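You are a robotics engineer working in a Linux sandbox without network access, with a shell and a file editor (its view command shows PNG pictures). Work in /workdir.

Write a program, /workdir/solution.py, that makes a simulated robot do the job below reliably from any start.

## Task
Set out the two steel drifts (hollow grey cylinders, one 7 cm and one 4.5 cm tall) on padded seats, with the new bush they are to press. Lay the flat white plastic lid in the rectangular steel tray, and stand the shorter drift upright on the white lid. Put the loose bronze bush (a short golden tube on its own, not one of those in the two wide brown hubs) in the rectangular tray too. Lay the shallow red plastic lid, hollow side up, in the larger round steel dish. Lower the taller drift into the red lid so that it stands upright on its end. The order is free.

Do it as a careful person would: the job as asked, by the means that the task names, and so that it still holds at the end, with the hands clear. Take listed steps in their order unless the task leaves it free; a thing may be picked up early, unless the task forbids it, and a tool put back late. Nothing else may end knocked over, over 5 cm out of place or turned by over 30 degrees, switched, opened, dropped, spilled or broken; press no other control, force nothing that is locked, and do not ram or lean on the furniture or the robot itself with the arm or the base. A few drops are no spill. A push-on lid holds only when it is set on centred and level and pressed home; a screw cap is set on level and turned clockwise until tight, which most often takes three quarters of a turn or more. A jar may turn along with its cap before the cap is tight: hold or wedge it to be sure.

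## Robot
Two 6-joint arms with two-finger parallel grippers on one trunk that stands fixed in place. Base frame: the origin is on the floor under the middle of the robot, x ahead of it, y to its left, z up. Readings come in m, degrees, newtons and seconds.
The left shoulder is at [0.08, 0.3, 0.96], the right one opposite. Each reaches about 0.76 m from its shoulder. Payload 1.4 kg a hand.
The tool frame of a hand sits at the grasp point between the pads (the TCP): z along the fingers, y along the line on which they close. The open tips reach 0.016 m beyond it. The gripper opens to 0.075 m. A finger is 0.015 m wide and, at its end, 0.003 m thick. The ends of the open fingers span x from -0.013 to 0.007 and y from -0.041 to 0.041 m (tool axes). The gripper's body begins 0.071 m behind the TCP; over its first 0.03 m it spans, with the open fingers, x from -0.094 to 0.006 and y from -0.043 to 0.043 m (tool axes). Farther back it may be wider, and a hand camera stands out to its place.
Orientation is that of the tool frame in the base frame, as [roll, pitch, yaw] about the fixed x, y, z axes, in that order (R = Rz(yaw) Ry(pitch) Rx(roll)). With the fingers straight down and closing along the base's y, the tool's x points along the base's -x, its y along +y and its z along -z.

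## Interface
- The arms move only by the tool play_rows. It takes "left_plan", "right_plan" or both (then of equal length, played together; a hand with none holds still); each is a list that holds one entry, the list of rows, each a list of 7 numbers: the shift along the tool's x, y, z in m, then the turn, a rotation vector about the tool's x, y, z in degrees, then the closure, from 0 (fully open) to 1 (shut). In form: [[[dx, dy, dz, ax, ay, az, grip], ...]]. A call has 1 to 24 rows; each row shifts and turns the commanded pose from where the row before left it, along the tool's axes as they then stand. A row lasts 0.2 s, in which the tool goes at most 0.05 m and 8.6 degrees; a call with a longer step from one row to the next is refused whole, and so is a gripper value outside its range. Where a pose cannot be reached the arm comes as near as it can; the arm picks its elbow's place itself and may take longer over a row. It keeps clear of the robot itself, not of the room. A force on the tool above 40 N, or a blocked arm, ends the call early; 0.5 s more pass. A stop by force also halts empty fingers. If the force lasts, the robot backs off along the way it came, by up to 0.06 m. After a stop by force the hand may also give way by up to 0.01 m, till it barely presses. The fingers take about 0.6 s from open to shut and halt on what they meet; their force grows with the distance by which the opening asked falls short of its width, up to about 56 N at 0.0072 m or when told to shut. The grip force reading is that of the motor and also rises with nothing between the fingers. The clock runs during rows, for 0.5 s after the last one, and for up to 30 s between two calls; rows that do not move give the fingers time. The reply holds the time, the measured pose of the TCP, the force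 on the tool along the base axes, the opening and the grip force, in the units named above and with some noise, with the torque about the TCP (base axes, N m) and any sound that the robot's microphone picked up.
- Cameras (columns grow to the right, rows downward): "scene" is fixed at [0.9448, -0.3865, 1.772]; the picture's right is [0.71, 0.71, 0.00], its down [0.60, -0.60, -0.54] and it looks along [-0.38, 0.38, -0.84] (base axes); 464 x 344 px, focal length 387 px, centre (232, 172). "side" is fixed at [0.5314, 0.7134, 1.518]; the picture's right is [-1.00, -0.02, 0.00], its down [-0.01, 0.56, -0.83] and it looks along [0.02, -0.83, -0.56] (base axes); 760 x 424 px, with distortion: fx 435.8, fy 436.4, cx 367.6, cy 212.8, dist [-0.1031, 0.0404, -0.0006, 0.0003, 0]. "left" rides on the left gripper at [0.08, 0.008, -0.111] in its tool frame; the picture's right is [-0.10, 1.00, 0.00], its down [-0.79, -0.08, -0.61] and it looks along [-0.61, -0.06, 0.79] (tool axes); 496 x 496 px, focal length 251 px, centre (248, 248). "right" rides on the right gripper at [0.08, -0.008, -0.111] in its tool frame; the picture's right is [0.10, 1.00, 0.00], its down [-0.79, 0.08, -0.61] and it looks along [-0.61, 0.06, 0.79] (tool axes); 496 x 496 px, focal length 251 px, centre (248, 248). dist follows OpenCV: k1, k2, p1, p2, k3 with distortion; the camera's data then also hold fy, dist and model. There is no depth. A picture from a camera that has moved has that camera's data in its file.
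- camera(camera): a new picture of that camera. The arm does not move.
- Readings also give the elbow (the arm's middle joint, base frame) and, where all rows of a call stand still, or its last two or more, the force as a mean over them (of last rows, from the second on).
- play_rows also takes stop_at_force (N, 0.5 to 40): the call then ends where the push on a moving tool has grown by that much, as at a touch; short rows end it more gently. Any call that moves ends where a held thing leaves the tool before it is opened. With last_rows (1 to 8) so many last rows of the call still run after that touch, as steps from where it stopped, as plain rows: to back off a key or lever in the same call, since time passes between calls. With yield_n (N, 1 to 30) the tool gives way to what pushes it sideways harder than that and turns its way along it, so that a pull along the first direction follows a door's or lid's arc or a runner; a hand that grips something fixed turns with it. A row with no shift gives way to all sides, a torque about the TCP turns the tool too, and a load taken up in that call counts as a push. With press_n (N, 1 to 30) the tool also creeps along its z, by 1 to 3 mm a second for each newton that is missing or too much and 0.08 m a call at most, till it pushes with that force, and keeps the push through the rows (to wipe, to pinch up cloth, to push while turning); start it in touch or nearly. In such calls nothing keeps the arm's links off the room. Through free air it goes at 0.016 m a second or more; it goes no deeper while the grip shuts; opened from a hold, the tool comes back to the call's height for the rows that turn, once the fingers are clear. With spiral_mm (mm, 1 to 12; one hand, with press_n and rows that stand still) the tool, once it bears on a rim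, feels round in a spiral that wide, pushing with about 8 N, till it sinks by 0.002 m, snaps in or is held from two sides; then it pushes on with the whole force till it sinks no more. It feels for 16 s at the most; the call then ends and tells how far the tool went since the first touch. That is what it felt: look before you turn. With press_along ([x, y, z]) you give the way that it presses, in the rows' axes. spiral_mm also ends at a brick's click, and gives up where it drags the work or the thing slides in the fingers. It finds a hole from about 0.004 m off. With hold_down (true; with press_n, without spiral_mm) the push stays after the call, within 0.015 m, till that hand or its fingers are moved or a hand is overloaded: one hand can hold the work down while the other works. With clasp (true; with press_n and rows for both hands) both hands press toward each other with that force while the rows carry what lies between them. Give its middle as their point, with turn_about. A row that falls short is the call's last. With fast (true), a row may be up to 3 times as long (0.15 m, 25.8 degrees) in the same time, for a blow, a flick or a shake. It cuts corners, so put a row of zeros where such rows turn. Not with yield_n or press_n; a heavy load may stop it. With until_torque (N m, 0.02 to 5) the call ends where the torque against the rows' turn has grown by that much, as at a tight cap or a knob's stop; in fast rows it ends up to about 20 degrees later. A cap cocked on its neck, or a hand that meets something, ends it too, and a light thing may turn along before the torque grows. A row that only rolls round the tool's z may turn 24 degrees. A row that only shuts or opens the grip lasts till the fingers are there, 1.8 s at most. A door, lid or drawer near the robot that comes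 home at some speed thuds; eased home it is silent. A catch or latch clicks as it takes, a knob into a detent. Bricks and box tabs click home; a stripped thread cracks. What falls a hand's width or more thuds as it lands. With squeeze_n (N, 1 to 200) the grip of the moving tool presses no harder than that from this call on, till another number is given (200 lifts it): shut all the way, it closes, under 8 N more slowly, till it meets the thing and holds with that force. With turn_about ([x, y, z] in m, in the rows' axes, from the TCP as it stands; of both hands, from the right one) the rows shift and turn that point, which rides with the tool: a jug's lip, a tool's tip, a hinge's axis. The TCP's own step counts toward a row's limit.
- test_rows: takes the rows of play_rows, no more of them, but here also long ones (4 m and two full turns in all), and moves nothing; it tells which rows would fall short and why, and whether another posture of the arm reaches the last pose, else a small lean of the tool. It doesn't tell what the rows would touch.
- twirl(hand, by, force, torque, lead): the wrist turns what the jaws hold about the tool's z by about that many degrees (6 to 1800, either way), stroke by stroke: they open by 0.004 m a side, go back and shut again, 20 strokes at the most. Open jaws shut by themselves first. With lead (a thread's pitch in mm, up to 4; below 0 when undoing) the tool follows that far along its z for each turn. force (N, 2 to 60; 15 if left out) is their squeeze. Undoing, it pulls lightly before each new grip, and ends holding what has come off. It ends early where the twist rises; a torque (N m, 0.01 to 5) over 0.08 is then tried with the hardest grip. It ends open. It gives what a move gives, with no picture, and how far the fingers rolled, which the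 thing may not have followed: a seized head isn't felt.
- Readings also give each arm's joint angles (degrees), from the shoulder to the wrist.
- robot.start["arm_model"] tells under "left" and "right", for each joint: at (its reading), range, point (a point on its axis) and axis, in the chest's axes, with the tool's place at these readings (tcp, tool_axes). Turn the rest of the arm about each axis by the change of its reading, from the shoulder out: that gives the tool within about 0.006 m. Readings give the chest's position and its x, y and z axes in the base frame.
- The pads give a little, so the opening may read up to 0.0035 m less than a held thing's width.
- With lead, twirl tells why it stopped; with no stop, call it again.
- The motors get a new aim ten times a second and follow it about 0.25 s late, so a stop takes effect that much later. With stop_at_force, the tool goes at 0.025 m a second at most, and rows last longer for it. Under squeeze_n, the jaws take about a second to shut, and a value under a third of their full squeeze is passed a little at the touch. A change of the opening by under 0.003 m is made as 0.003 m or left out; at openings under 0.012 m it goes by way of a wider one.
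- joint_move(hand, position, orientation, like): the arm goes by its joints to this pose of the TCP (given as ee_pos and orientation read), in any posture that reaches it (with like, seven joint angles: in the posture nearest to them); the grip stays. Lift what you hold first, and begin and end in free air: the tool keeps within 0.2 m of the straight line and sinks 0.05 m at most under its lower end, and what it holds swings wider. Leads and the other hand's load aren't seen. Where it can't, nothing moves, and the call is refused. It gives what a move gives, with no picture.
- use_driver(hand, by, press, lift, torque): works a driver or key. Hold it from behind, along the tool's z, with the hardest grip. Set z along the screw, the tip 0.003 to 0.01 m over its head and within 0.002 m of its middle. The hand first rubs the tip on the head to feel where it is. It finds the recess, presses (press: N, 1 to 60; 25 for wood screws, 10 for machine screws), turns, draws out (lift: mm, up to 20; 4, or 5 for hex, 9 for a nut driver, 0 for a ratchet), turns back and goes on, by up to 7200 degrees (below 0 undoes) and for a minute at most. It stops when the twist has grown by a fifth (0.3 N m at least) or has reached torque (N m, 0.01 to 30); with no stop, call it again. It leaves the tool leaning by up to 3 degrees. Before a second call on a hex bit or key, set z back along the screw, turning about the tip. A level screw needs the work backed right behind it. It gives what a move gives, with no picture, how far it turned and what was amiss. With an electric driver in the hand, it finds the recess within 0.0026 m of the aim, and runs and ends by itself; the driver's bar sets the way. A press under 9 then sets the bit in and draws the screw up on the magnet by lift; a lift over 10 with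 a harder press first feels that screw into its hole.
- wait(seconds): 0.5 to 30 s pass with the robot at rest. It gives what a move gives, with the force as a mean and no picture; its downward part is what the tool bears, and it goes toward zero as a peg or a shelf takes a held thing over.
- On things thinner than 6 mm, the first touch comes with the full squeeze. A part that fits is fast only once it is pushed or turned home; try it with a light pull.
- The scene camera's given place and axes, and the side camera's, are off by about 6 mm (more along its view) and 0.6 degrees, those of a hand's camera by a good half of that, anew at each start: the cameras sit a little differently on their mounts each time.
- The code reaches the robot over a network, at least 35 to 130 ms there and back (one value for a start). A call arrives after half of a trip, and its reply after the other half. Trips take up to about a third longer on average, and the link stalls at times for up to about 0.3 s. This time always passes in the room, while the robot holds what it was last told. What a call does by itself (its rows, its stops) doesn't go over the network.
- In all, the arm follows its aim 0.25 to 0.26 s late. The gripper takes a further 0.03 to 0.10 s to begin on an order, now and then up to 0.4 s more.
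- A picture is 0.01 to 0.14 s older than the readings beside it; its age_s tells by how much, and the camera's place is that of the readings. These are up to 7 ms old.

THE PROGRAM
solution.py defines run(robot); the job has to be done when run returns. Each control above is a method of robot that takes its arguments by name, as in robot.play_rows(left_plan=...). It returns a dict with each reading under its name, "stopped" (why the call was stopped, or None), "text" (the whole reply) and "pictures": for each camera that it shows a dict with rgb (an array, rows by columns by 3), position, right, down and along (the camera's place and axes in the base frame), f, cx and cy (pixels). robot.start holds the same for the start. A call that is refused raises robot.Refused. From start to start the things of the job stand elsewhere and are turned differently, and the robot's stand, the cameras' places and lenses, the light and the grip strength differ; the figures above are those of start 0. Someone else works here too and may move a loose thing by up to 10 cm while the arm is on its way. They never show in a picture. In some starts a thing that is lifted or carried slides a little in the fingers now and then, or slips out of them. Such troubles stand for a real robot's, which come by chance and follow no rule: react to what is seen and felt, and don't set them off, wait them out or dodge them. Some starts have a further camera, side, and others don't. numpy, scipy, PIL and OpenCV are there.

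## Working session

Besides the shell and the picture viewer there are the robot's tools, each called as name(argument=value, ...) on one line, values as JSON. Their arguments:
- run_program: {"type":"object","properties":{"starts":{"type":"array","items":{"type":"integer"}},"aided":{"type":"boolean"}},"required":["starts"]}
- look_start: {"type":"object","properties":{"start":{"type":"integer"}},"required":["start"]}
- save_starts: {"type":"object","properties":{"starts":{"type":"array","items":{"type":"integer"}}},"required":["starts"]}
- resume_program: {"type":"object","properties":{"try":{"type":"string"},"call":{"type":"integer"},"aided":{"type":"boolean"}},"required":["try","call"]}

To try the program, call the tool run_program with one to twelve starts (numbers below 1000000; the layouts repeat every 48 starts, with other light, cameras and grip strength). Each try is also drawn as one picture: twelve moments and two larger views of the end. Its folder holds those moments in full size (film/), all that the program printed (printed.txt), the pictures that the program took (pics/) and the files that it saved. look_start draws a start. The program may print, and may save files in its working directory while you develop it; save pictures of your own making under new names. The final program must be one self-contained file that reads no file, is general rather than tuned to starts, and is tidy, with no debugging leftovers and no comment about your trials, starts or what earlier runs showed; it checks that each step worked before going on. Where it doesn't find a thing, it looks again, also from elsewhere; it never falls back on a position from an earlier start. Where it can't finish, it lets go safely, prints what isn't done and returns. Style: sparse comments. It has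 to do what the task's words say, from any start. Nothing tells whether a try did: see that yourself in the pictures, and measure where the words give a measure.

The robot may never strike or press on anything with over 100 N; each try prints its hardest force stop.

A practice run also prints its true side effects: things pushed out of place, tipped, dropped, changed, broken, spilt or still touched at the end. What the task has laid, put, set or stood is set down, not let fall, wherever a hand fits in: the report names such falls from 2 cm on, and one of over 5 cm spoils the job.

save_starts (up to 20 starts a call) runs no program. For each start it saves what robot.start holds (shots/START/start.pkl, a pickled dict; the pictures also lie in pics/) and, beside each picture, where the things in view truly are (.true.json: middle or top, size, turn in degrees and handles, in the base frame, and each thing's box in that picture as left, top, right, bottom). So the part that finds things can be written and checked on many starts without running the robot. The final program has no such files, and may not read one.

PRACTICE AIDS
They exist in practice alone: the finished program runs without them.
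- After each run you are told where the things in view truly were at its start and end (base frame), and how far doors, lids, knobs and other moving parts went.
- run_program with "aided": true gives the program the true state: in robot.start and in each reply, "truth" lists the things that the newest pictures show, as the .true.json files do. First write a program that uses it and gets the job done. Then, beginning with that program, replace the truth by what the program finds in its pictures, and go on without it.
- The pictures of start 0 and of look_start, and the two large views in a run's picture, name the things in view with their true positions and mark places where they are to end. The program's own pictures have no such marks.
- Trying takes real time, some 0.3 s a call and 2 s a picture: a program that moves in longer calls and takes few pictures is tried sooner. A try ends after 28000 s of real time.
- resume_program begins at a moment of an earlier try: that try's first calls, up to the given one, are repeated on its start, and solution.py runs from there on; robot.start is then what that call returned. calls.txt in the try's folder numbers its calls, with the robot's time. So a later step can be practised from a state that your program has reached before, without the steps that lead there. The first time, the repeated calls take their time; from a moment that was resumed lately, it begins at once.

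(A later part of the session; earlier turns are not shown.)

```bash
cd /workdir; cat src/a_base.py src/b_view.py src/c_shapes.py
```

```text
from collections import Counter, namedtuple
from contextlib import contextmanager
from functools import lru_cache
from itertools import product

import cv2
import numpy as np
from scipy.linalg import block_diag
from scipy.ndimage import maximum_filter
from scipy.spatial.transform import Rotation

BENCH = 0.9
UP = np.array([0.0, 0.0, 1.0])
LEVEL = np.eye(3)
SIGN = {"left": 1, "right": -1}
CONTAINERS = ("tray", "dish")
SEATS = {"white lid": "tray", "bush": "tray", "short drift": "white lid", "red lid": "dish", "tall drift": "red lid"}

# Arm: upper arm, forearm, wrist link, hand length, TCP offset from the roll axis.
L1, L2, L3, L4, OFFSET = 0.264, 0.2522, 0.0738, 0.1668, 0.0435
ELBOW_ZERO = 13.7
JOINT_RANGE = np.array([[-148, -88, 2, -88, -88, -118], [148, 118, 175, 88, 88, 118]])
MAX_GAP = 0.075


def rot(vector):
    return Rotation.from_rotvec(vector).as_matrix()


def rotvec(matrix):
    return Rotation.from_matrix(matrix).as_rotvec()


def unit(v):
    return v / (np.linalg.norm(v, axis=-1, keepdims=True) + 1e-12)


def dot(a, b):
    return (a * b).sum(-1)


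def first(items):
    return items[0]


def heading(azimuth):
    return np.stack([np.cos(np.radians(azimuth)), np.sin(np.radians(azimuth)), np.zeros(np.shape(azimuth))], -1)


def attitude(azimuth, tilt, roll=0.0):
    """Tool axes for fingers that lean `tilt` degrees from straight down toward `azimuth`."""
    return (rot(UP * np.radians(azimuth)) @ rot([0, -np.radians(tilt), 0])
            @ np.diag([-1.0, 1.0, -1.0]) @ rot(UP * np.radians(roll)))


def tipped(azimuth, tilt):
    """Axes of a thing whose own axis leans `tilt` degrees from upright toward `azimuth`."""
    return rot(UP * np.radians(azimuth)) @ rot([0, np.radians(tilt), 0])


def tilt_of(R):
    return np.degrees(np.arccos(np.clip(-R[..., 2, 2], -1, 1)))


def arm_base(side):
    return np.array([0.06, 0.3 * SIGN[side], 0.96])


def bearing(side, point):
    way = point - arm_base(side)
    return np.degrees(np.arctan2(way[..., 1], way[..., 0]))


def posture(side, p, R):
    """Joint angles (degrees), stretch left in the arm (m), and the joints' points and axes."""
    x, y, z = np.moveaxis(R, -1, 0)
    wrist = p - L4 * z - OFFSET * x
    yaw = bearing(side, wrist)
    out, across = heading(yaw), heading(yaw + 90)

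    def in_plane(angle):
        return np.sin(angle)[..., None] * out + np.cos(angle)[..., None] * UP

    pitch = np.arctan2(dot(z, out), -z[..., 2])
    swing = np.arcsin(np.clip(dot(z, across), -1, 1))
    shoulder, hinge = arm_base(side) + 0.02 * out, wrist - L3 * in_plane(np.pi - pitch)
    r, h = dot(hinge - shoulder, out), (hinge - shoulder)[..., 2]
    bend = np.arccos(np.clip((r * r + h * h - L1 * L1 - L2 * L2) / (2 * L1 * L2), -1, 1))
    lean = np.arctan2(r, h) - np.arctan2(L2 * np.sin(bend), L1 + L2 * np.cos(bend))
    normal = in_plane(np.pi / 2 - pitch)
    roll = np.arctan2(dot(y, normal), -dot(x, normal))
    angles = np.degrees(np.stack([np.radians(yaw), lean, bend, np.pi - pitch - lean - bend, swing, roll], -1))
    points = np.stack([arm_base(side) + 0 * out, shoulder, shoulder + L1 * in_plane(lean), hinge, wrist, wrist], -2)
    axes = np.stack([UP + 0 * out, across, across, across, normal, z], -2)
    return angles + [0, 0, ELBOW_ZERO, -ELBOW_ZERO, 0, 0], L1 + L2 - np.hypot(r, h), points, axes


class View:
    """One picture, with its camera model and edge maps."""

    def __init__(self, name, picture):
        self.name, self.rgb = name, picture["rgb"]
        self.size = np.array(self.rgb.shape[1::-1])
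        self.focal = np.array([picture["f"], picture.get("fy", picture["f"])])
        self.centre = np.array([picture["cx"], picture["cy"]]) - 0.5
        self.dist = picture.get("dist")
        axes = np.column_stack([picture["right"], picture["down"], picture["along"]])
        self.told = np.array(picture["position"], float), rot(rotvec(axes))
        self.pose, self.aligned = self.told, False
        self.hidden = np.zeros(self.rgb.shape[:2], np.uint8)
        self.log = np.log(self.rgb.astype(np.float32) + 25)
        self.smooth = cv2.GaussianBlur(self.log, (0, 0), 1.0)
        self.tensors = {}

    def project(self, points):
        local = (points - self.pose[0]) @ self.pose[1]
        xy = local[..., :2] / np.maximum(local[..., 2:], 1e-3)
        if self.dist is not None:
            r2 = np.minimum((xy ** 2).sum(-1, keepdims=True), 2.0)
            xy = xy * (1 + r2 * (self.dist[0] + r2 * (self.dist[1] + r2 * self.dist[4])))
        return xy * self.focal + self.centre

    def outline(self, points, tangents):
        """Pixels and image normals of points on space curves."""
        pixels = self.project(points)
        along = unit(self.project(points + 1e-4 * tangents) - pixels)
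        return pixels, np.stack([along[..., 1], -along[..., 0]], -1)

    def motion(self, points):
        """Pixel shift per metre that each point moves (n x 2 x 3)."""
        pixels = self.project(points)
        return np.stack([self.project(points + 1e-4 * e) - pixels for e in np.eye(3)], -1) * 1e4

    def read(self, image, pixels):
        flat = np.clip(pixels, -9, 9999).astype(np.float32).reshape(-1, 2)
        grid = np.pad(flat, ((0, -len(flat) % 512 + 512), (0, 0))).reshape(-1, 512, 2)
        values = cv2.remap(image, grid, None, cv2.INTER_LINEAR).reshape(-1, *image.shape[2:])
        return values[:len(flat)].reshape(pixels.shape[:-1] + image.shape[2:])

    def shows(self, pixels):
        inside = ((pixels > 2) & (pixels < self.size - 3)).all(-1)
        return inside & (self.read(self.hidden, pixels) == 0)

    def tensor(self, blur):
        """Colour gradient as (strength squared, and its cos and sin parts at twice its angle)."""
        if blur not in self.tensors:
            smooth = cv2.GaussianBlur(self.log, (0, 0), blur)
            gx, gy = (cv2.Scharr(smooth, -1, *d) * (blur / 32) for d in ((1, 0), (0, 1)))
            xx, yy, xy = (gx * gx).mean(2), (gy * gy).mean(2), (gx * gy).mean(2)
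            self.tensors[blur] = np.dstack([xx + yy, xx - yy, 2 * xy])
        return self.tensors[blur]

    def gradient(self, pixels, normals, blur):
        """Squared gradient in all, and its surplus along the normals over that across them."""
        t = self.read(self.tensor(blur), pixels)
        nx, ny = normals[..., 0], normals[..., 1]
        return t[..., 0], t[..., 1] * (nx * nx - ny * ny) + t[..., 2] * 2 * nx * ny

    def agreement(self, pixels, normals, blur, faint=0.02):
        """Near 1 where an edge runs as foreseen, 0 on average elsewhere."""
        total, aligned = self.gradient(pixels, normals, blur)
        cosine = aligned / (total + 1e-9)
        return total / (total + faint ** 2) * (np.exp(3 * (cosine - 1)) - 0.243) / 0.757

    def snap(self, pixels, normals, blur, span):
        """Distance along each normal to the likeliest edge, and that edge's weight."""
        steps = np.linspace(-span, span, 21)
        line = pixels[:, None] + steps[:, None] * normals[:, None]
        total, aligned = self.gradient(line, normals[:, None], blur)
        strength = np.sqrt(np.maximum(aligned, 0)) * np.maximum(aligned, 0) / (total + 1e-9)
        mid = strength[:, 1:-1]
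        peaks = (mid >= strength[:, :-2]) & (mid > strength[:, 2:])
        merit = peaks * np.sqrt(mid) * np.exp(-(steps[1:-1] / span) ** 2)
        rows, best = np.arange(len(pixels)), merit.argmax(1) + 1
        a, b, c = (strength[rows, best + k] for k in (-1, 0, 1))
        fine = np.clip(0.5 * (a - c) / np.minimum(a - 2 * b + c, -1e-9), -0.5, 0.5)
        return steps[best] + fine * span / 10, (merit.max(1) > 0) * b * b / (b * b + 0.02 ** 2)


# Radius, height, and the rings (radius, height, part) that show as edges.
SHAPES = {
    "tray": (0.075, 0.056, [(0.075, 0.056, "back"), (0.075, 0.054, "near"), (0.070, 0.056, "mouth"),
                            (0.063, 0.0, "foot")]),
    "dish": (0.074, 0.042, [(0.074, 0.042, "back"), (0.074, 0.041, "near"), (0.063, 0.0125, "floor"),
                            (0.063, 0.0107, "foot")]),
    "red lid": (0.034, 0.012, [(0.034, 0.0118, "back"), (0.033, 0.0115, "near"), (0.0275, 0.002, "floor"),
                               (0.030, 0.0, "foot")]),
    "white lid": (0.0445, 0.005, [(0.0445, 0.005, "back"), (0.040, 0.005, "far"), (0.0445, 0.0045, "near"),
                                  (0.0445, 0.0, "foot")]),
    "bush": (0.014, 0.02, [(0.014, 0.02, "back"), (0.011, 0.0195, "mouth"), (0.014, 0.0, "foot"),
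                           (0.014, 0.02, "sides")]),
    "short drift": (0.018, 0.045, [(0.0178, 0.0443, "back"), (0.0175, 0.044, "near"), (0.0127, 0.0445, "mouth"),
                                   (0.018, 0.0126, "groove"), (0.0178, 0.0, "foot"), (0.018, 0.044, "sides")]),
    "tall drift": (0.016, 0.07, [(0.0155, 0.0697, "back"), (0.0155, 0.0693, "near"), (0.0113, 0.0697, "mouth"),
                                 (0.016, 0.0197, "groove"), (0.016, 0.0, "foot"), (0.016, 0.069, "sides")]),
}
UNDERSIDES = {name: [ring for ring in SHAPES[name][2] if ring[2] != "mouth"] for name in ("short drift", "tall drift")}
UNDERSIDES["red lid"] = [(0.030, 0.012, "back"), (0.030, 0.012, "near"), (0.034, 0.0, "foot")]
TRAY_EXTRA, TRAY_CORE = 0.02, 0.055

# Straight edges of a finger in the tool frame, y counted from the pad.
FINGER_EDGES = np.array([[[0.0059, 0.0, 0.0093], [0.0087, 0.0, -0.0477]],
                         [[-0.0153, 0.0, 0.0033], [-0.0382, 0.0, -0.0307]],
                         [[0.0058, 0.0042, 0.0103], [0.0058, 0.0078, -0.0097]],
                         [[0.0058, 0.0096, -0.0147], [0.0058, 0.0213, -0.0427]]])


def ring(name, radius, count):
    """Points and outward normals round a thing's footprint, in its own plane."""
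    angles = (np.arange(count) + 0.5) * 2 * np.pi / count
    normals = np.column_stack([np.cos(angles), np.sin(angles), np.zeros(count)])
    if name != "tray":
        return radius * normals, normals
    core = np.array([TRAY_CORE, TRAY_CORE + TRAY_EXTRA, 0.0])
    nearest = np.clip(0.115 * normals / abs(normals).max(1, keepdims=True) * [0.7, 0.87, 0], -core, core)
    normals = unit(0.115 * normals / abs(normals).max(1, keepdims=True) * [0.7, 0.87, 0] - nearest)
    return nearest + (radius - TRAY_CORE) * normals, normals


def beyond_rim(name, local):
    """How far points, given in a thing's own frame, lie outside its rim."""
    if name != "tray":
        return np.hypot(local[..., 0], local[..., 1]) - SHAPES[name][0]
    d = abs(local[..., :2]) - [TRAY_CORE, TRAY_CORE + TRAY_EXTRA]
    return np.linalg.norm(np.maximum(d, 0), axis=-1) + np.minimum(d.max(-1), 0) + TRAY_CORE - SHAPES[name][0]


def screened(name, points, eye):
    """Which points a thing hides from the eye, all in the thing's own frame."""
    radius, top, _ = SHAPES[name]
    ways = unit(eye - points)
    nearest, span = dot(-points, ways), 1.4 * radius + top
    faces = np.sort(([[0], [top]] - points[:, 2]) / (ways[:, 2] + 1e-9), 0)
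    enter, leave = np.maximum(faces[0], np.maximum(nearest - span, 0)), np.minimum(faces[1], nearest + span)
    outside = beyond_rim(name, points + np.linspace(enter, leave, 24)[..., None] * ways)
    return (enter < leave) & (outside.min(0) < -0.001) & ((outside.max(0) > -0.001) | (faces[0] > 0.002))


def contour(name, eye):
    """Points and tangents of the edges seen from the eye, and which are on the outline, in the thing's own frame."""
    _, top, rings = SHAPES[name]
    shift, mirror = np.zeros(3), np.ones(3)
    if eye[2] < top / 2:
        shift[2], mirror[2] = top, -1
        rings = [(r, top - h if part == "groove" else h, part) for r, h, part in UNDERSIDES.get(name, rings)]
    eye = shift + mirror * eye
    points, tangents, outer = [], [], []
    steep = unit(eye - top * UP)[2] > 0.1
    for radius, height, part in rings:
        if part == "sides":
            angles = np.arctan2(eye[1], eye[0]) + np.array([-1, 1]) * np.arccos(min(1, radius / np.hypot(*eye[:2])))
            p = np.array([[radius * np.cos(a), radius * np.sin(a), z] for a in angles for z in np.arange(0.003, height, 0.004)])
            t, keep = np.tile(UP, (len(p), 1)), True
        else:
            p, normals = ring(name, radius, 8 * int(2 + radius * 100))
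            p, t = p + height * UP, np.cross(UP, normals)
            near = dot(eye - p, normals) > 0
            keep = ~screened(name, p, eye) if part == "floor" else {
                "back": ~near & (eye[2] > height), "far": ~near & steep, "mouth": steep}.get(part, near)
        keep = keep & (abs(dot(unit(eye - p), t)) < 0.92)
        points.append(p[keep])
        tangents.append(t[keep])
        outer += [part in ("back", "foot", "sides")] * keep.sum()
    return shift + mirror * np.vstack(points), np.vstack(tangents), np.array(outer, bool)


def middle(name, frame):
    return frame[0] + frame[1][..., 2] * SHAPES[name][1] / 2


# Weights for: edges as foreseen; inside redder, yellower, brighter than outside; contrast; lightness; being in view.
LOOKS = {
    "tray": (20, 0, 0, 0, 6, 0, -14),
    "dish": (18, 0, 0, 0, 10, 0, -14),
    "red lid": (15, 12, 0, 0, 0, 0, -12),
    "white lid": (12, 0, 11, 0, 10, 15, -16),
    "bush": (15, 0, 15, 0, 0, 0, -11),
    "short drift": (17, 0, 0, -4, 6, 0, -12),
    "tall drift": (22, 0, 0, 0, 0, 0, -5),
}


def looks(name, axes):
    """A fallen drift mirrors the lamps, so only its edges count."""
    return LOOKS["tall drift" if "drift" in name and axes[2, 2] < 0.9 else name]


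def traits(view, middles, points, tangents, outer, step):
    """What the picture shows along a thing's contour, summed for each place where it might be."""
    pixels, normals = view.outline(points, tangents)
    scale = view.focal[0] / np.linalg.norm(np.median(middles, 0) - view.pose[0])
    seen = view.shows(pixels) & ((points - view.pose[0]) @ view.pose[1][:, 2] > 0.03)
    edges = view.agreement(pixels, normals, np.clip(round(1.2 * scale * step) / 2, 1, 3))
    pixels, normals = pixels[:, outer], normals[:, outer]
    inward = view.project(middles)[:, None] - pixels
    normals = normals * np.sign(dot(normals, inward))[..., None] * max(1.8, 0.004 * scale)
    inside, outside = view.read(view.smooth, pixels + normals), view.read(view.smooth, pixels - normals)
    red, green, blue = np.moveaxis(inside - outside, -1, 0)
    light = (red + green + blue) / 3
    colours = np.tanh([(red - green) / 0.25, (green - blue) / 0.2, light / 0.2, abs(light) / 0.15, inside.mean(-1) - 4.8])
    colours = (colours * seen[:, outer]).sum(-1) * len(outer) / max(1, outer.sum())
    return np.column_stack([(edges * seen).sum(1), *colours, seen.sum(1)])


def finger_contour(gap):
    share = np.linspace(0, 1, 14)[:, None, None]
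    points = (FINGER_EDGES[:, 0] * (1 - share) + FINGER_EDGES[:, 1] * share).reshape(-1, 3) + [0, gap / 2, 0]
    tangents = np.tile(unit(FINGER_EDGES[:, 1] - FINGER_EDGES[:, 0]), (14, 1))
    return np.vstack([points, points * [1, -1, 1]]), np.vstack([tangents, tangents * [1, -1, 1]])


def gripper_parts(gap):
    """Corner points of the two fingers and of the body, in the tool frame."""
    finger = np.array([[0.007, 0, 0.016], [0.007, 0.004, 0.016], [-0.013, 0, 0.016], [-0.013, 0.004, 0.016],
                       [0.007, 0.028, -0.05], [0.008, 0.028, -0.07], [0.008, 0, -0.07], [-0.06, 0, -0.06]])
    finger = finger + [0, gap / 2, 0]
    body = np.array([[x, y, z] for x in (0.008, -0.094) for y in (-0.06, 0.06) for z in (-0.062, -0.12)])
    return finger, finger * [1, -1, 1], body


def settle(measure, x, information, passes):
    """Fit parameters to edges. `measure(x, blur, span)` gives offsets, weights and their Jacobian."""
    mean = np.zeros_like(x)
    for blur, span in passes:
        offsets, weights, J = measure(x, blur, span)
        step = np.zeros_like(x)
        for _ in range(5):
            w = weights / (1 + ((offsets - J @ step) / (span / 3)) ** 2)
            total = J.T @ (J * w[:, None]) + information
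            step = np.linalg.solve(total, J.T @ (w * offsets) - information @ (x - mean))
        x = x + step
    return x, total


def calibrate_mount(view, mount, gap):
    """The hand camera's true place and axes in the tool frame, from the fingers in its picture."""
    points, tangents = finger_contour(gap)
    view.pose = mount
    pixels, normals = view.outline(points, tangents)
    shifts = np.mgrid[-9:10, -8:9, -9:10].reshape(3, -1).T * 0.001
    trial = pixels - np.einsum("nij,kj->kni", view.motion(points), shifts)
    merit = view.agreement(trial, normals, 1.5).sum(1) - 0.5 * (shifts ** 2).sum(1) / 0.003 ** 2

    def measure(x, blur, span):
        view.pose = mount[0] + x[:3], rot(x[3:]) @ mount[1]
        pixels, normals = view.outline(points, tangents)
        g = np.einsum("ni,nij->nj", normals, view.motion(points))
        offsets, weights = view.snap(pixels, normals, blur, span)
        return offsets, 2 * weights, -np.hstack([g, np.cross(points - view.pose[0], g)])

    prior = np.diag(np.repeat([0.003, 0.005], 3) ** -2.0)
    x, _ = settle(measure, np.r_[shifts[merit.argmax()], 0, 0, 0], prior, [(1.5, 4), (1, 3), (1, 2), (0.8, 1.5)])
    return mount[0] + x[:3], rot(x[3:]) @ mount[1]
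```

```bash
cd /workdir; cat src/d_world.py src/e_arm.py src/f_room.py
```

```text
CARRIERS = {name: ("tray", "dish", "white lid", "red lid") for name in SHAPES}
CARRIERS.update({"tray": (), "dish": (), "white lid": ("tray", "dish"), "red lid": ("tray", "dish")})
PASSES = [(1.5, 5), (1.0, 3), (1.0, 2)]
DOUBT = -0.5


class World:
    """Gaussian estimate of where the things are and of how far each camera is off."""

    def __init__(self, start):
        self.slot, spread = {}, []
        fixed = [name for name in start["pictures"] if name not in SIGN]
        blocks = [(name, [0.1, 0.1, 0.1]) for name in SHAPES]
        blocks += [(name, [0.006] * 3 + [0.009] * 3) for name in fixed]
        blocks += [(side, [0.008, 0.005, 0.006, *np.radians([0.7, 0.7, 1.5, 3.5, 2.5, 2.5])]) for side in SIGN]
        for name, sigma in blocks:
            self.slot[name] = slice(len(spread), len(spread) + len(sigma))
            spread += sigma
        self.fixed = fixed
        self.x, self.cov = np.zeros(len(spread)), np.diag(np.square(spread))
        self.level, self.stance, self.lost_at, self.edge = {}, {}, {}, {}
        self.told_mount, self.mount, self.last_seen = {}, {}, {}
        for side in SIGN:
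            view = View(side, start["pictures"][side])
            p, R = reading(start, side)
            self.told_mount[side] = R.T @ (view.told[0] - p), R.T @ view.told[1]
            self.mount[side] = calibrate_mount(view, self.told_mount[side], start[side + "_finger_gap"])

    def frame(self, name, x=None):
        state = (self.x if x is None else x)[self.slot[name]]
        return np.r_[state[:2], self.level[name]], rot(UP * state[2]) @ self.stance[name]

    def place(self, name):
        return self.frame(name)[0]

    def upright(self, name):
        return name in self.level and self.stance[name][2, 2] > 0.99

    def past_edge(self, points):
        y, x = np.transpose(sorted(self.edge.values()) or [(0.0, 0.0)])
        return points[..., 0] - np.interp(points[..., 1], y, x)

    def surface(self, points, name):
        """Height of what a thing would stand on at these places."""
        height = np.full(points.shape[:-1], BENCH)
        for other in CARRIERS[name]:
            if self.upright(other):
                origin, axes = self.frame(other)
                over = beyond_rim(other, (points - origin) @ axes) < -0.004
                height = np.where(over, np.maximum(height, origin[2] + floor_of(other)), height)
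        return height

    def seat(self, name):
        """The thing that this one rests on or in, if any."""
        points = placed(self.frame(name), body_points(name))
        lowest = np.r_[points.mean(0)[:2], points[:, 2].min()]
        for other in filter(self.upright, CARRIERS[name]):
            origin, axes = self.frame(other)
            if abs(lowest[2] - origin[2] - floor_of(other)) < 0.001 and beyond_rim(other, (lowest - origin) @ axes) < 0:
                return other
        return None

    @contextmanager
    def without(self, name):
        """Plan for a while as if a thing were gone."""
        kept = self.x.copy(), self.cov.copy(), dict(self.level), dict(self.stance)
        del self.level[name]
        yield
        self.x, self.cov, self.level, self.stance = kept

    def assume(self, name, place, axes, sigma):
        """Start the estimate of a thing afresh."""
        s = self.slot[name]
        self.x[s], self.level[name], self.stance[name] = [place[0], place[1], 0], place[2], axes
        self.cov[s, :] = self.cov[:, s] = 0
        self.cov[s, s] = np.diag([sigma ** 2, sigma ** 2, (sigma / 0.1) ** 2])

    def loosen(self, name, sigma):
        """Allow for a thing having been nudged, or for an arm's error having changed."""
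        s = self.slot[name]
        spread = [sigma] * 3 + [0] * 3 + [3 * sigma] * 3 if name in SIGN else [sigma, sigma, 8 * sigma]
        self.cov[s, s] += np.diag(np.square(spread))

    def forget(self, name):
        for other in [n for n in self.level if self.seat(n) == name]:
            self.forget(other)
        if name in self.level:
            self.lost_at.setdefault(name, self.place(name))
            del self.level[name]

    def twist_map(self, side, p, R):
        """Shift and turn of the tool per unit of each of the arm's errors."""
        _, _, points, axes = posture(side, p, R)
        along = np.stack([np.cross(axes[..., 1, :], UP), axes[..., 1, :], axes[..., 0, :]], -2)
        return np.block([[along, 0 * along], [np.cross(axes, p[..., None, :] - points), axes]]).swapaxes(-1, -2)

    def true_tool(self, side, p, R, x=None):
        twist = self.twist_map(side, p, R) @ (self.x if x is None else x)[self.slot[side]]
        return p + twist[:3], rot(twist[3:]) @ R

    def read_tool(self, side, p, R):
        """The reading at which the tool truly has this pose."""
        q, Q = p, R
        for _ in range(3):
            twist = self.twist_map(side, q, Q) @ self.x[self.slot[side]]
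            q, Q = p - twist[..., :3], rot(-twist[..., 3:]) @ R
        return q, Q

    def told_tool(self, view):
        offset, axes = self.told_mount[view.name]
        R = view.told[1] @ axes.T
        return view.told[0] - R @ offset, R

    def aim(self, view, x):
        """Give the view its pose under the state x; return its pivot and twist map."""
        if view.name not in SIGN:
            error = x[self.slot[view.name]]
            view.pose = view.told[0] + error[:3], rot(error[3:]) @ view.told[1]
            return view.pose[0], np.eye(6)
        told = self.told_tool(view)
        p, R = self.true_tool(view.name, *told, x)
        offset, axes = self.mount[view.name]
        view.pose = p + R @ offset, R @ axes
        return p, self.twist_map(view.name, *told)

    def in_sight(self, view, points, name, x=None):
        """Which points of a thing lie before the camera with no other thing in the way."""
        eye = view.pose[0]
        keep = (points - eye) @ view.pose[1][:, 2] > 0.03
        for other in self.level:
            if other != name:
                origin, axes = self.frame(other, x)
                keep &= ~screened(other, (points - origin) @ axes, (eye - origin) @ axes)
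        return keep

    def exposed(self, view, name, origin, axes, x=None):
        """The contour of a thing at this place that no other thing hides, and the whole contour's size."""
        eye = view.pose[0]
        points, tangents, outer = contour(name, (eye - origin) @ axes)
        points, tangents = origin + points @ axes.T, tangents @ axes.T
        keep = self.in_sight(view, points, name, x)
        return points[keep], tangents[keep], outer[keep], max(1, len(keep))

    def edges(self, view, name, x):
        """Visible edge points of a thing, with their pixels and image normals."""
        points, tangents, _, _ = self.exposed(view, name, *self.frame(name, x), x)
        pixels, normals = view.outline(points, tangents)
        keep = view.shows(pixels)
        return points[keep], pixels[keep], normals[keep]

    def evidence(self, view, name, origin, axes, span=0.002):
        """Log odds that the thing is within `span` of this place, and the likeliest shift."""
        points, tangents, outer, size = self.exposed(view, name, origin, axes)
        shifts = lattice(span)
        found = traits(view, middle(name, (origin, axes)) + shifts, points + shifts[:, None], tangents, outer, 0.002) / size
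        odds = found @ looks(name, axes)
        return odds.max(), shifts[(odds + 20 * found[:, 0]).argmax()]

    def fit(self, view, names, start):
        """State and covariance that fit the picture's edges; each thing may be drawn a little off in it."""
        size = len(self.x)

        def measure(step, blur, span):
            x = self.x + step[:size]
            pivot, twist = self.aim(view, x)
            offsets, weights, rows = [np.zeros(0)], [np.zeros(0)], [np.zeros((0, len(step)))]
            for k, name in enumerate(names):
                points, pixels, normals = self.edges(view, name, x)
                if len(points) < 8:
                    continue
                g = np.einsum("ni,nij->nj", normals, view.motion(points))
                J, own = np.zeros((len(points), len(step))), slice(size + 2 * k, size + 2 * k + 2)
                J[:, self.slot[name]] = np.column_stack([g[:, :2], np.cross(points - self.frame(name, x)[0], g)[:, 2]])
                J[:, self.slot[view.name]] = -np.hstack([g, np.cross(points - pivot, g)]) @ twist
                J[:, own] = normals
                d, w = view.snap(pixels + step[own], normals, blur, span)
                offsets.append(d)
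                weights.append(w / (0.4 ** 2 + (g ** 2).sum(1) * 0.0005 ** 2) * min(1, 20 / len(points)))
                rows.append(J)
            return np.concatenate(offsets), np.concatenate(weights), np.vstack(rows)

        prior = block_diag(np.linalg.inv(self.cov), np.eye(2 * len(names)) / (0.6 if view.name in SIGN else 1.5) ** 2)
        step, information = settle(measure, np.r_[start, np.zeros(2 * len(names))], prior, PASSES)
        return self.x + step[:size], np.linalg.inv(information)[:size, :size]

    def support(self, view, name, x):
        """Agreement of the picture with each visible edge point of a thing."""
        self.aim(view, x)
        return view.agreement(*self.edges(view, name, x)[1:], 1.0, 0.07)

    def starts(self, view, names):
        """Likely camera errors, by sampling the present uncertainty against the picture's edges."""
        pivot, twist = self.aim(view, self.x)
        s, rng = self.slot[view.name], np.random.default_rng(0)
        pixels, normals, shifts = [], [], []
        for name in names:
            points, u, n = self.edges(view, name, self.x)
            A = view.motion(points)
            shift = np.zeros((len(points), 2, len(self.x)))
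            shift[..., s] = -np.concatenate([A, np.cross((points - pivot)[:, None], A)], -1) @ twist
            shift[..., self.slot[name].start:self.slot[name].start + 2] = A[..., :2]
            pixels.append(u[::2])
            normals.append(n[::2])
            shifts.append(shift[::2])
        pixels, normals, shifts = (np.concatenate(a) for a in (pixels, normals, shifts))
        root = np.linalg.cholesky(self.cov)
        shifts = shifts.reshape(-1, len(self.x)) @ root
        _, size, basis = np.linalg.svd(shifts, full_matrices=False)
        size = size[:8] / np.sqrt(len(pixels))
        basis = basis[:8]
        shifts = (shifts @ basis.T).astype(np.float32)
        z = rng.normal(size=(int(np.clip(12 * size[0] * size[1], 300, 9000)), len(basis))) * np.clip(size / 4, 0, 1.3)
        for blur, jitter in ((3.0, 3.0), (2.0, 1.5), (1.5, 0.0)):
            trial = pixels + (z.astype(np.float32) @ shifts.T).reshape(len(z), -1, 2)
            merit = 0.7 * view.agreement(trial, normals, blur).sum(1) - 0.5 * (z ** 2).sum(1)
            z = z[np.argsort(-merit)[:40]]
            if jitter:
                z = np.vstack([z] + [z + rng.normal(size=z.shape) * np.minimum(jitter / size, 0.7) for _ in range(30)])
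        picks = []
        for candidate in z:
            if all(np.linalg.norm((candidate - p) * size) > 4 for p in picks):
                picks.append(candidate)
        return [root @ basis.T @ p for p in picks[:3]]

    def best_fit(self, view, names):
        prior = np.linalg.inv(self.cov)

        def merit(fit):
            x = fit[0]
            return 0.6 * sum(self.support(view, n, x).sum() for n in names) - 0.5 * (x - self.x) @ prior @ (x - self.x)

        best = max((self.fit(view, names, start) for start in self.starts(view, names)), key=merit)
        x, shifts = best[0].copy(), lattice(0.008)
        self.aim(view, x)
        for name in names:
            points, _, normals = self.edges(view, name, best[0])
            agreement = view.agreement(view.project(points + shifts[:, None]), normals, 1.0, 0.07).sum(1)
            x[self.slot[name]][:2] += shifts[(agreement - 400 * np.linalg.norm(shifts, axis=1)).argmax(), :2]
        return best if np.allclose(x, best[0]) else max(best, self.fit(view, names, x - self.x), key=merit)

    def update(self, view):
        """Fold a picture into the estimate; return the log odds that it gives for each thing in view."""
        if view.name in SIGN:
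            p, R = self.told_tool(view)
            last_p, last_R = self.last_seen.get(view.name, (p, R))
            self.last_seen[view.name] = p, R
            self.loosen(view.name, 0.0007 + 0.008 * np.linalg.norm(p - last_p) + 0.0012 * np.linalg.norm(rotvec(R @ last_R.T)))
        names = [n for n in self.level if len(self.support(view, n, self.x)) >= 8]
        before, odds = self.x, {}
        while names:
            self.x, cov = self.best_fit(view, names)
            self.aim(view, self.x)
            odds.update({n: self.evidence(view, n, *self.frame(n))[0] for n in names})
            if min(odds[n] for n in names) > DOUBT:
                self.cov = cov
                break
            self.x, names = before, [n for n in names if odds[n] > DOUBT]
        self.aim(view, self.x)
        view.aligned = view.name in self.fixed or sum(odds[n] for n in names) > 2
        if view.aligned and view.name in SIGN:
            self.measure_edge(view)
        return odds

    def measure_edge(self, view):
        """The bench's front edge shows as a bright lip over a dark face."""
        y = view.pose[0][1]
        slope, x, dy = np.meshgrid(np.linspace(-0.1, 0.1, 11), np.arange(0.3, 0.7, 0.001), np.linspace(-0.12, 0.12, 25), indexing="ij")
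        points = np.stack([x + slope * dy + 0.006, y + dy, np.full(x.shape, BENCH - 0.009)], -1)
        pixels = view.project(points)
        light = view.read(view.smooth, pixels).mean(-1)
        seen = view.shows(pixels) & ((points - view.pose[0]) @ view.pose[1][:, 2] > 0.03)
        seen = seen[:, 4:] & seen[:, :-4]
        rise = ((light[:, 4:] - light[:, :-4]) * seen).sum(-1) / np.maximum(seen.sum(-1), 20)
        found = x[0, 2 + rise.max(0).argmax(), 0]
        if rise.max() > 0.6 and (view.name not in self.edge or abs(found - self.edge[view.name][1]) < 0.015):
            self.edge[view.name] = y, found

    def mask_hand(self, view, gap):
        view.pose = self.mount[view.name]
        for part in gripper_parts(gap):
            hide(view, part)


def lattice(span):
    return np.mgrid[-span:span + 1e-6:0.002, -span:span + 1e-6:0.002, 0:1].reshape(3, -1).T


def hide(view, points, margin=3):
    hull = cv2.convexHull(np.clip(view.project(points), -3000, 3000).astype(np.int32))
    cv2.fillConvexPoly(view.hidden, hull, 255)
    cv2.polylines(view.hidden, [hull], True, 255, 2 * margin)


def reading(reply, side):
    R = Rotation.from_euler("xyz", reply[side + "_orientation"], degrees=True).as_matrix()
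    return np.array(reply[side + "_ee_pos"], float), R


Hold = namedtuple("Hold", "name width frame goals")
BACKLASH = np.radians([0.07, 0.55, 0.15, 0.35, 0.25, 0.28])


def blend(a, b, share):
    return a[0] + share * (b[0] - a[0]), rot(share * rotvec(b[1] @ a[1].T)) @ a[1]


def between(a, b, step):
    count = int(np.ceil(max(np.linalg.norm(b[0] - a[0]) / step, np.linalg.norm(rotvec(b[1] @ a[1].T)) / 0.09, 1)))
    return [blend(a, b, (k + 1) / count) for k in range(count)]


class Arm:
    """Moves one hand to true poses, working off the sag and friction that its readings show."""

    def __init__(self, robot, world, side):
        self.robot, self.world, self.side = robot, world, side
        self.reply = robot.start
        self.command = self.goal = self.read()
        self.lead = np.zeros(6)
        self.grip = 0.0
        self.holds = None

    def read(self):
        return reading(self.reply, self.side)

    def pose(self):
        return self.world.true_tool(self.side, *self.read())

    @property
    def gap(self):
        return self.reply[self.side + "_finger_gap"]

    def play(self, poses, **options):
        """Send commanded poses as rows; false if the robot stopped early."""
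        poses = [q for a, b in zip([self.command] + poses, poses) for q in between(a, b, 0.048)]
        for k in range(0, len(poses), 24):
            part = poses[k:k + 24]
            rows = [[*(Q.T @ (p - q)), *np.degrees(rotvec(Q.T @ R)), self.grip] for (q, Q), (p, R) in zip([self.command] + part, part)]
            self.reply = self.robot.play_rows(**{self.side + "_plan": [np.array(rows).tolist()]}, **options)
            self.command = part[-1]
            if self.reply["stopped"]:
                self.command = self.goal = self.read()
                self.lead = np.zeros(6)
                return False
        return True

    def leading(self, pose):
        """The pose that the motors must aim at for the friction in the joints to leave the tool at this one."""
        _, _, points, axes = posture(self.side, *pose)
        return pose[0] + self.lead @ np.cross(axes, pose[0] - points), rot(self.lead @ axes) @ pose[1]

    def stride(self, pose):
        """Near full stretch the elbow must swing fast, so the tool goes slowly."""
        slack = min(posture(self.side, *q)[1] for q in (pose, self.world.true_tool(self.side, *pose)))
        return 0.003 + 0.3 * max(0, slack)

    def travel(self, start, goals, step, rest):
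        p, R = self.leading(start)
        shift, turn = self.command[0] - p, self.command[1] @ R.T
        path, angles, poses = [start], posture(self.side, *start)[0], []
        for a, b in zip([start] + goals, goals):
            for pose in between(a, b, step):
                path += between(path[-1], pose, min(self.stride(path[-1]), self.stride(pose)))
        for pose in path[1:]:
            before, angles = angles, posture(self.side, *pose)[0]
            self.lead = np.clip(self.lead + 8 * np.radians(angles - before), -BACKLASH, BACKLASH)
            p, R = self.leading(pose)
            poses.append((p + shift, turn @ R))
        self.goal = goals[-1]
        return self.play(poses + poses[-1:] * rest)

    def move(self, *poses, step=0.03, tolerance=None):
        """Go through free air along true poses."""
        goals = [self.world.read_tool(self.side, *pose) for pose in poses]
        done = self.travel(self.read(), goals, step, 2 if tolerance else 0)
        for _ in range(4 if tolerance else 0):
            if not done or np.linalg.norm(self.goal[0] - self.read()[0]) < tolerance:
                break
            done = self.travel(self.read(), goals[-1:], step, 1)
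        return done

    def push(self, *poses, step=0.005):
        """Go on from the last goal, so that what the hand touches holds it back softly."""
        return self.travel(self.goal, [self.world.read_tool(self.side, *pose) for pose in poses], step, 1)

    def set_gap(self, gap, **options):
        self.grip = float(np.clip(1 - gap / MAX_GAP, 0, 1))
        return self.play([self.command], **options)


# Sections through the hollow things: (distance beyond the rim, height), from the middle outward.
SECTIONS = {
    "tray": [(-0.2, 0.004), (-0.014, 0.004), (-0.005, 0.056), (0.0, 0.056), (-0.010, 0.0)],
    "dish": [(-0.2, 0.014), (-0.011, 0.014), (-0.002, 0.042), (0.001, 0.042), (-0.005, 0.0)],
    "red lid": [(-0.2, 0.004), (-0.006, 0.004), (-0.002, 0.012), (0.0, 0.012), (-0.003, 0.0)],
}
TIP, HEEL = np.array([[0.006, 0.0, 0.016], [-0.013, 0.0, 0.016]])
ROOM = 0.012


def floor_of(name):
    return SECTIONS[name][0][1] if name in SECTIONS else SHAPES[name][1]


def distance_to(name, b, z):
    """Signed distance to a thing's wall from points that lie b beyond its rim and z over its foot."""
    top = SHAPES[name][1]
    section = np.array(SECTIONS.get(name, [(-0.2, top), (0.0, top), (0.0, 0.0), (-0.2, 0.0)]))
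    walls = section[name in SECTIONS:]
    distance = np.full(b.shape, np.inf)
    for (b0, z0), (db, dz) in zip(walls, np.diff(walls, axis=0)):
        t = np.clip(((b - b0) * db + (z - z0) * dz) / (db * db + dz * dz), 0, 1)
        distance = np.minimum(distance, np.hypot(b - b0 - t * db, z - z0 - t * dz))
    foot = np.argmin(section[:, 1])
    depth = np.interp(b, *section[:foot].T) - z
    inside = (z > -0.002) & (depth > 0.001) & (b < section[foot, 0] * (1 - z / top))
    return np.where(inside, -depth if name in SECTIONS else -distance, distance)


def clearance(world, points, ignore=()):
    """Least distance to the things from each set of points."""
    distance = np.full(points.shape[:-1], 0.03)
    for name in set(world.level) - set(ignore):
        origin, axes = world.frame(name)
        corners = placed((origin, axes), body_points(name))
        near = np.ones(distance.shape, bool)
        for k in range(3):
            near &= (points[..., k] > corners[:, k].min() - 0.03) & (points[..., k] < corners[:, k].max() + 0.03)
        local = (points[near] - origin) @ axes
        distance[near] = np.minimum(distance[near], distance_to(name, beyond_rim(name, local), local[:, 2]))
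    return distance.min(-1)


def bench_clearance(world, points):
    ahead, above = world.past_edge(points), points[..., 2] - BENCH
    return np.where(ahead > 0, above, np.hypot(ahead, np.maximum(above, 0))).min(-1)


@lru_cache(maxsize=None)
def hand_points(gap):
    """Points on the fingers, and on the body and camera, in the tool frame."""
    z = np.linspace(0.016, -0.07, 19)
    back = np.interp(-z, [-0.016, -0.003, 0.031, 0.07], [-0.013, -0.015, -0.038, -0.065])
    thick = np.interp(-z, [-0.016, 0.01, 0.043, 0.055, 0.07], [0.0034, 0.008, 0.021, 0.022, 0.01])
    fingers = [np.column_stack([0.0065 + s * (back - 0.0065), side * (gap / 2 + t * thick), z])
               for side in (-1, 1) for s, t in ((0, 0), (0, 1), (0.5, 1), (1, 0.8), (1, 0))]
    grid = np.mgrid[-0.094:0.006:9j, -0.046:0.046:9j, -0.101:-0.071:3j].reshape(3, -1).T
    box = grid[(abs(grid[:, 0] + 0.044) > 0.045) | (abs(grid[:, 1]) > 0.045)]
    circle = ring("hand", 1.0, 10)[0]
    parts = [box] + [0.033 * circle + [-OFFSET, 0, z] for z in (-0.12, -0.145, -0.17, -0.2)]
    parts += [0.006 * circle[::2, ::-1] + [x, 0, -0.111] for x in np.arange(0.01, 0.07, 0.01)]
    parts += [0.016 * np.roll(circle, k, axis=1) + [0.08, y, -0.111] for k in range(3) for y in (-0.006, 0.006)]
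    return np.vstack(fingers), np.vstack(parts)


def swept(gap, width):
    """Points that the pads pass through as they close on a thing."""
    ways = np.arange(width / 2, gap / 2, 0.002)[:, None] * [0, 1, 0]
    return np.vstack([corner + side * ways for corner in (TIP, HEEL, np.zeros(3)) for side in (-1, 1)])


def body_points(name):
    """Points round a thing's foot and top, in its own frame."""
    radius, height, _ = SHAPES[name]
    return np.vstack([ring(name, radius, 16)[0] + z * UP for z in (0, height)])


def placed(pose, points):
    return pose[0][..., None, :] + points @ pose[1].swapaxes(-1, -2)


def reach(arm, pose):
    """How much stretch and joint travel (as a length) the arm has left at true poses."""
    angles, slack, _, _ = posture(arm.side, *arm.world.read_tool(arm.side, *pose))
    travel = np.minimum(angles - JOINT_RANGE[0], JOINT_RANGE[1] - angles).min(-1)
    return np.minimum(np.minimum(slack - 0.001, posture(arm.side, *pose)[1]), 0.003 * (travel - 2))


def raised(arm, pose, height):
    """The pose at another height, drawn back toward the shoulder if the arm would be too stretched there."""
    def slack(p):
        return np.minimum(*(posture(arm.side, *q)[1] for q in ((p, pose[1]), arm.world.read_tool(arm.side, p, pose[1]))))

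    p, wanted = pose[0].copy(), np.clip(slack(pose[0]), 0.003, 0.015)
    p[..., 2] = height
    for _ in range(3):
        p = p - np.maximum(0, wanted - slack(p))[..., None] * heading(bearing(arm.side, p))
    return p, pose[1]


def room(world, pose, gap, load=None, ignore=()):
    """Clearance of the hand and its load (points in the tool frame) at true poses."""
    fingers, body = (placed(pose, points) for points in hand_points(round(gap, 3)))
    parts = [clearance(world, fingers, ignore), clearance(world, body), bench_clearance(world, body),
             np.where(bench_clearance(world, fingers) < -0.001, -0.03, 0.03)]
    return np.min(parts if load is None else parts + [clearance(world, placed(pose, load), ignore)], 0)


def room_along(world, path, gap, load=None, ignore=()):
    poses = [path[0]] + [pose for a, b in zip(path, path[1:]) for pose in between(a, b, 0.012)]
    return room(world, stacked(poses), gap, load, ignore).min()


def stacked(poses):
    return np.array([p for p, _ in poses]), np.array([R for _, R in poses])
```

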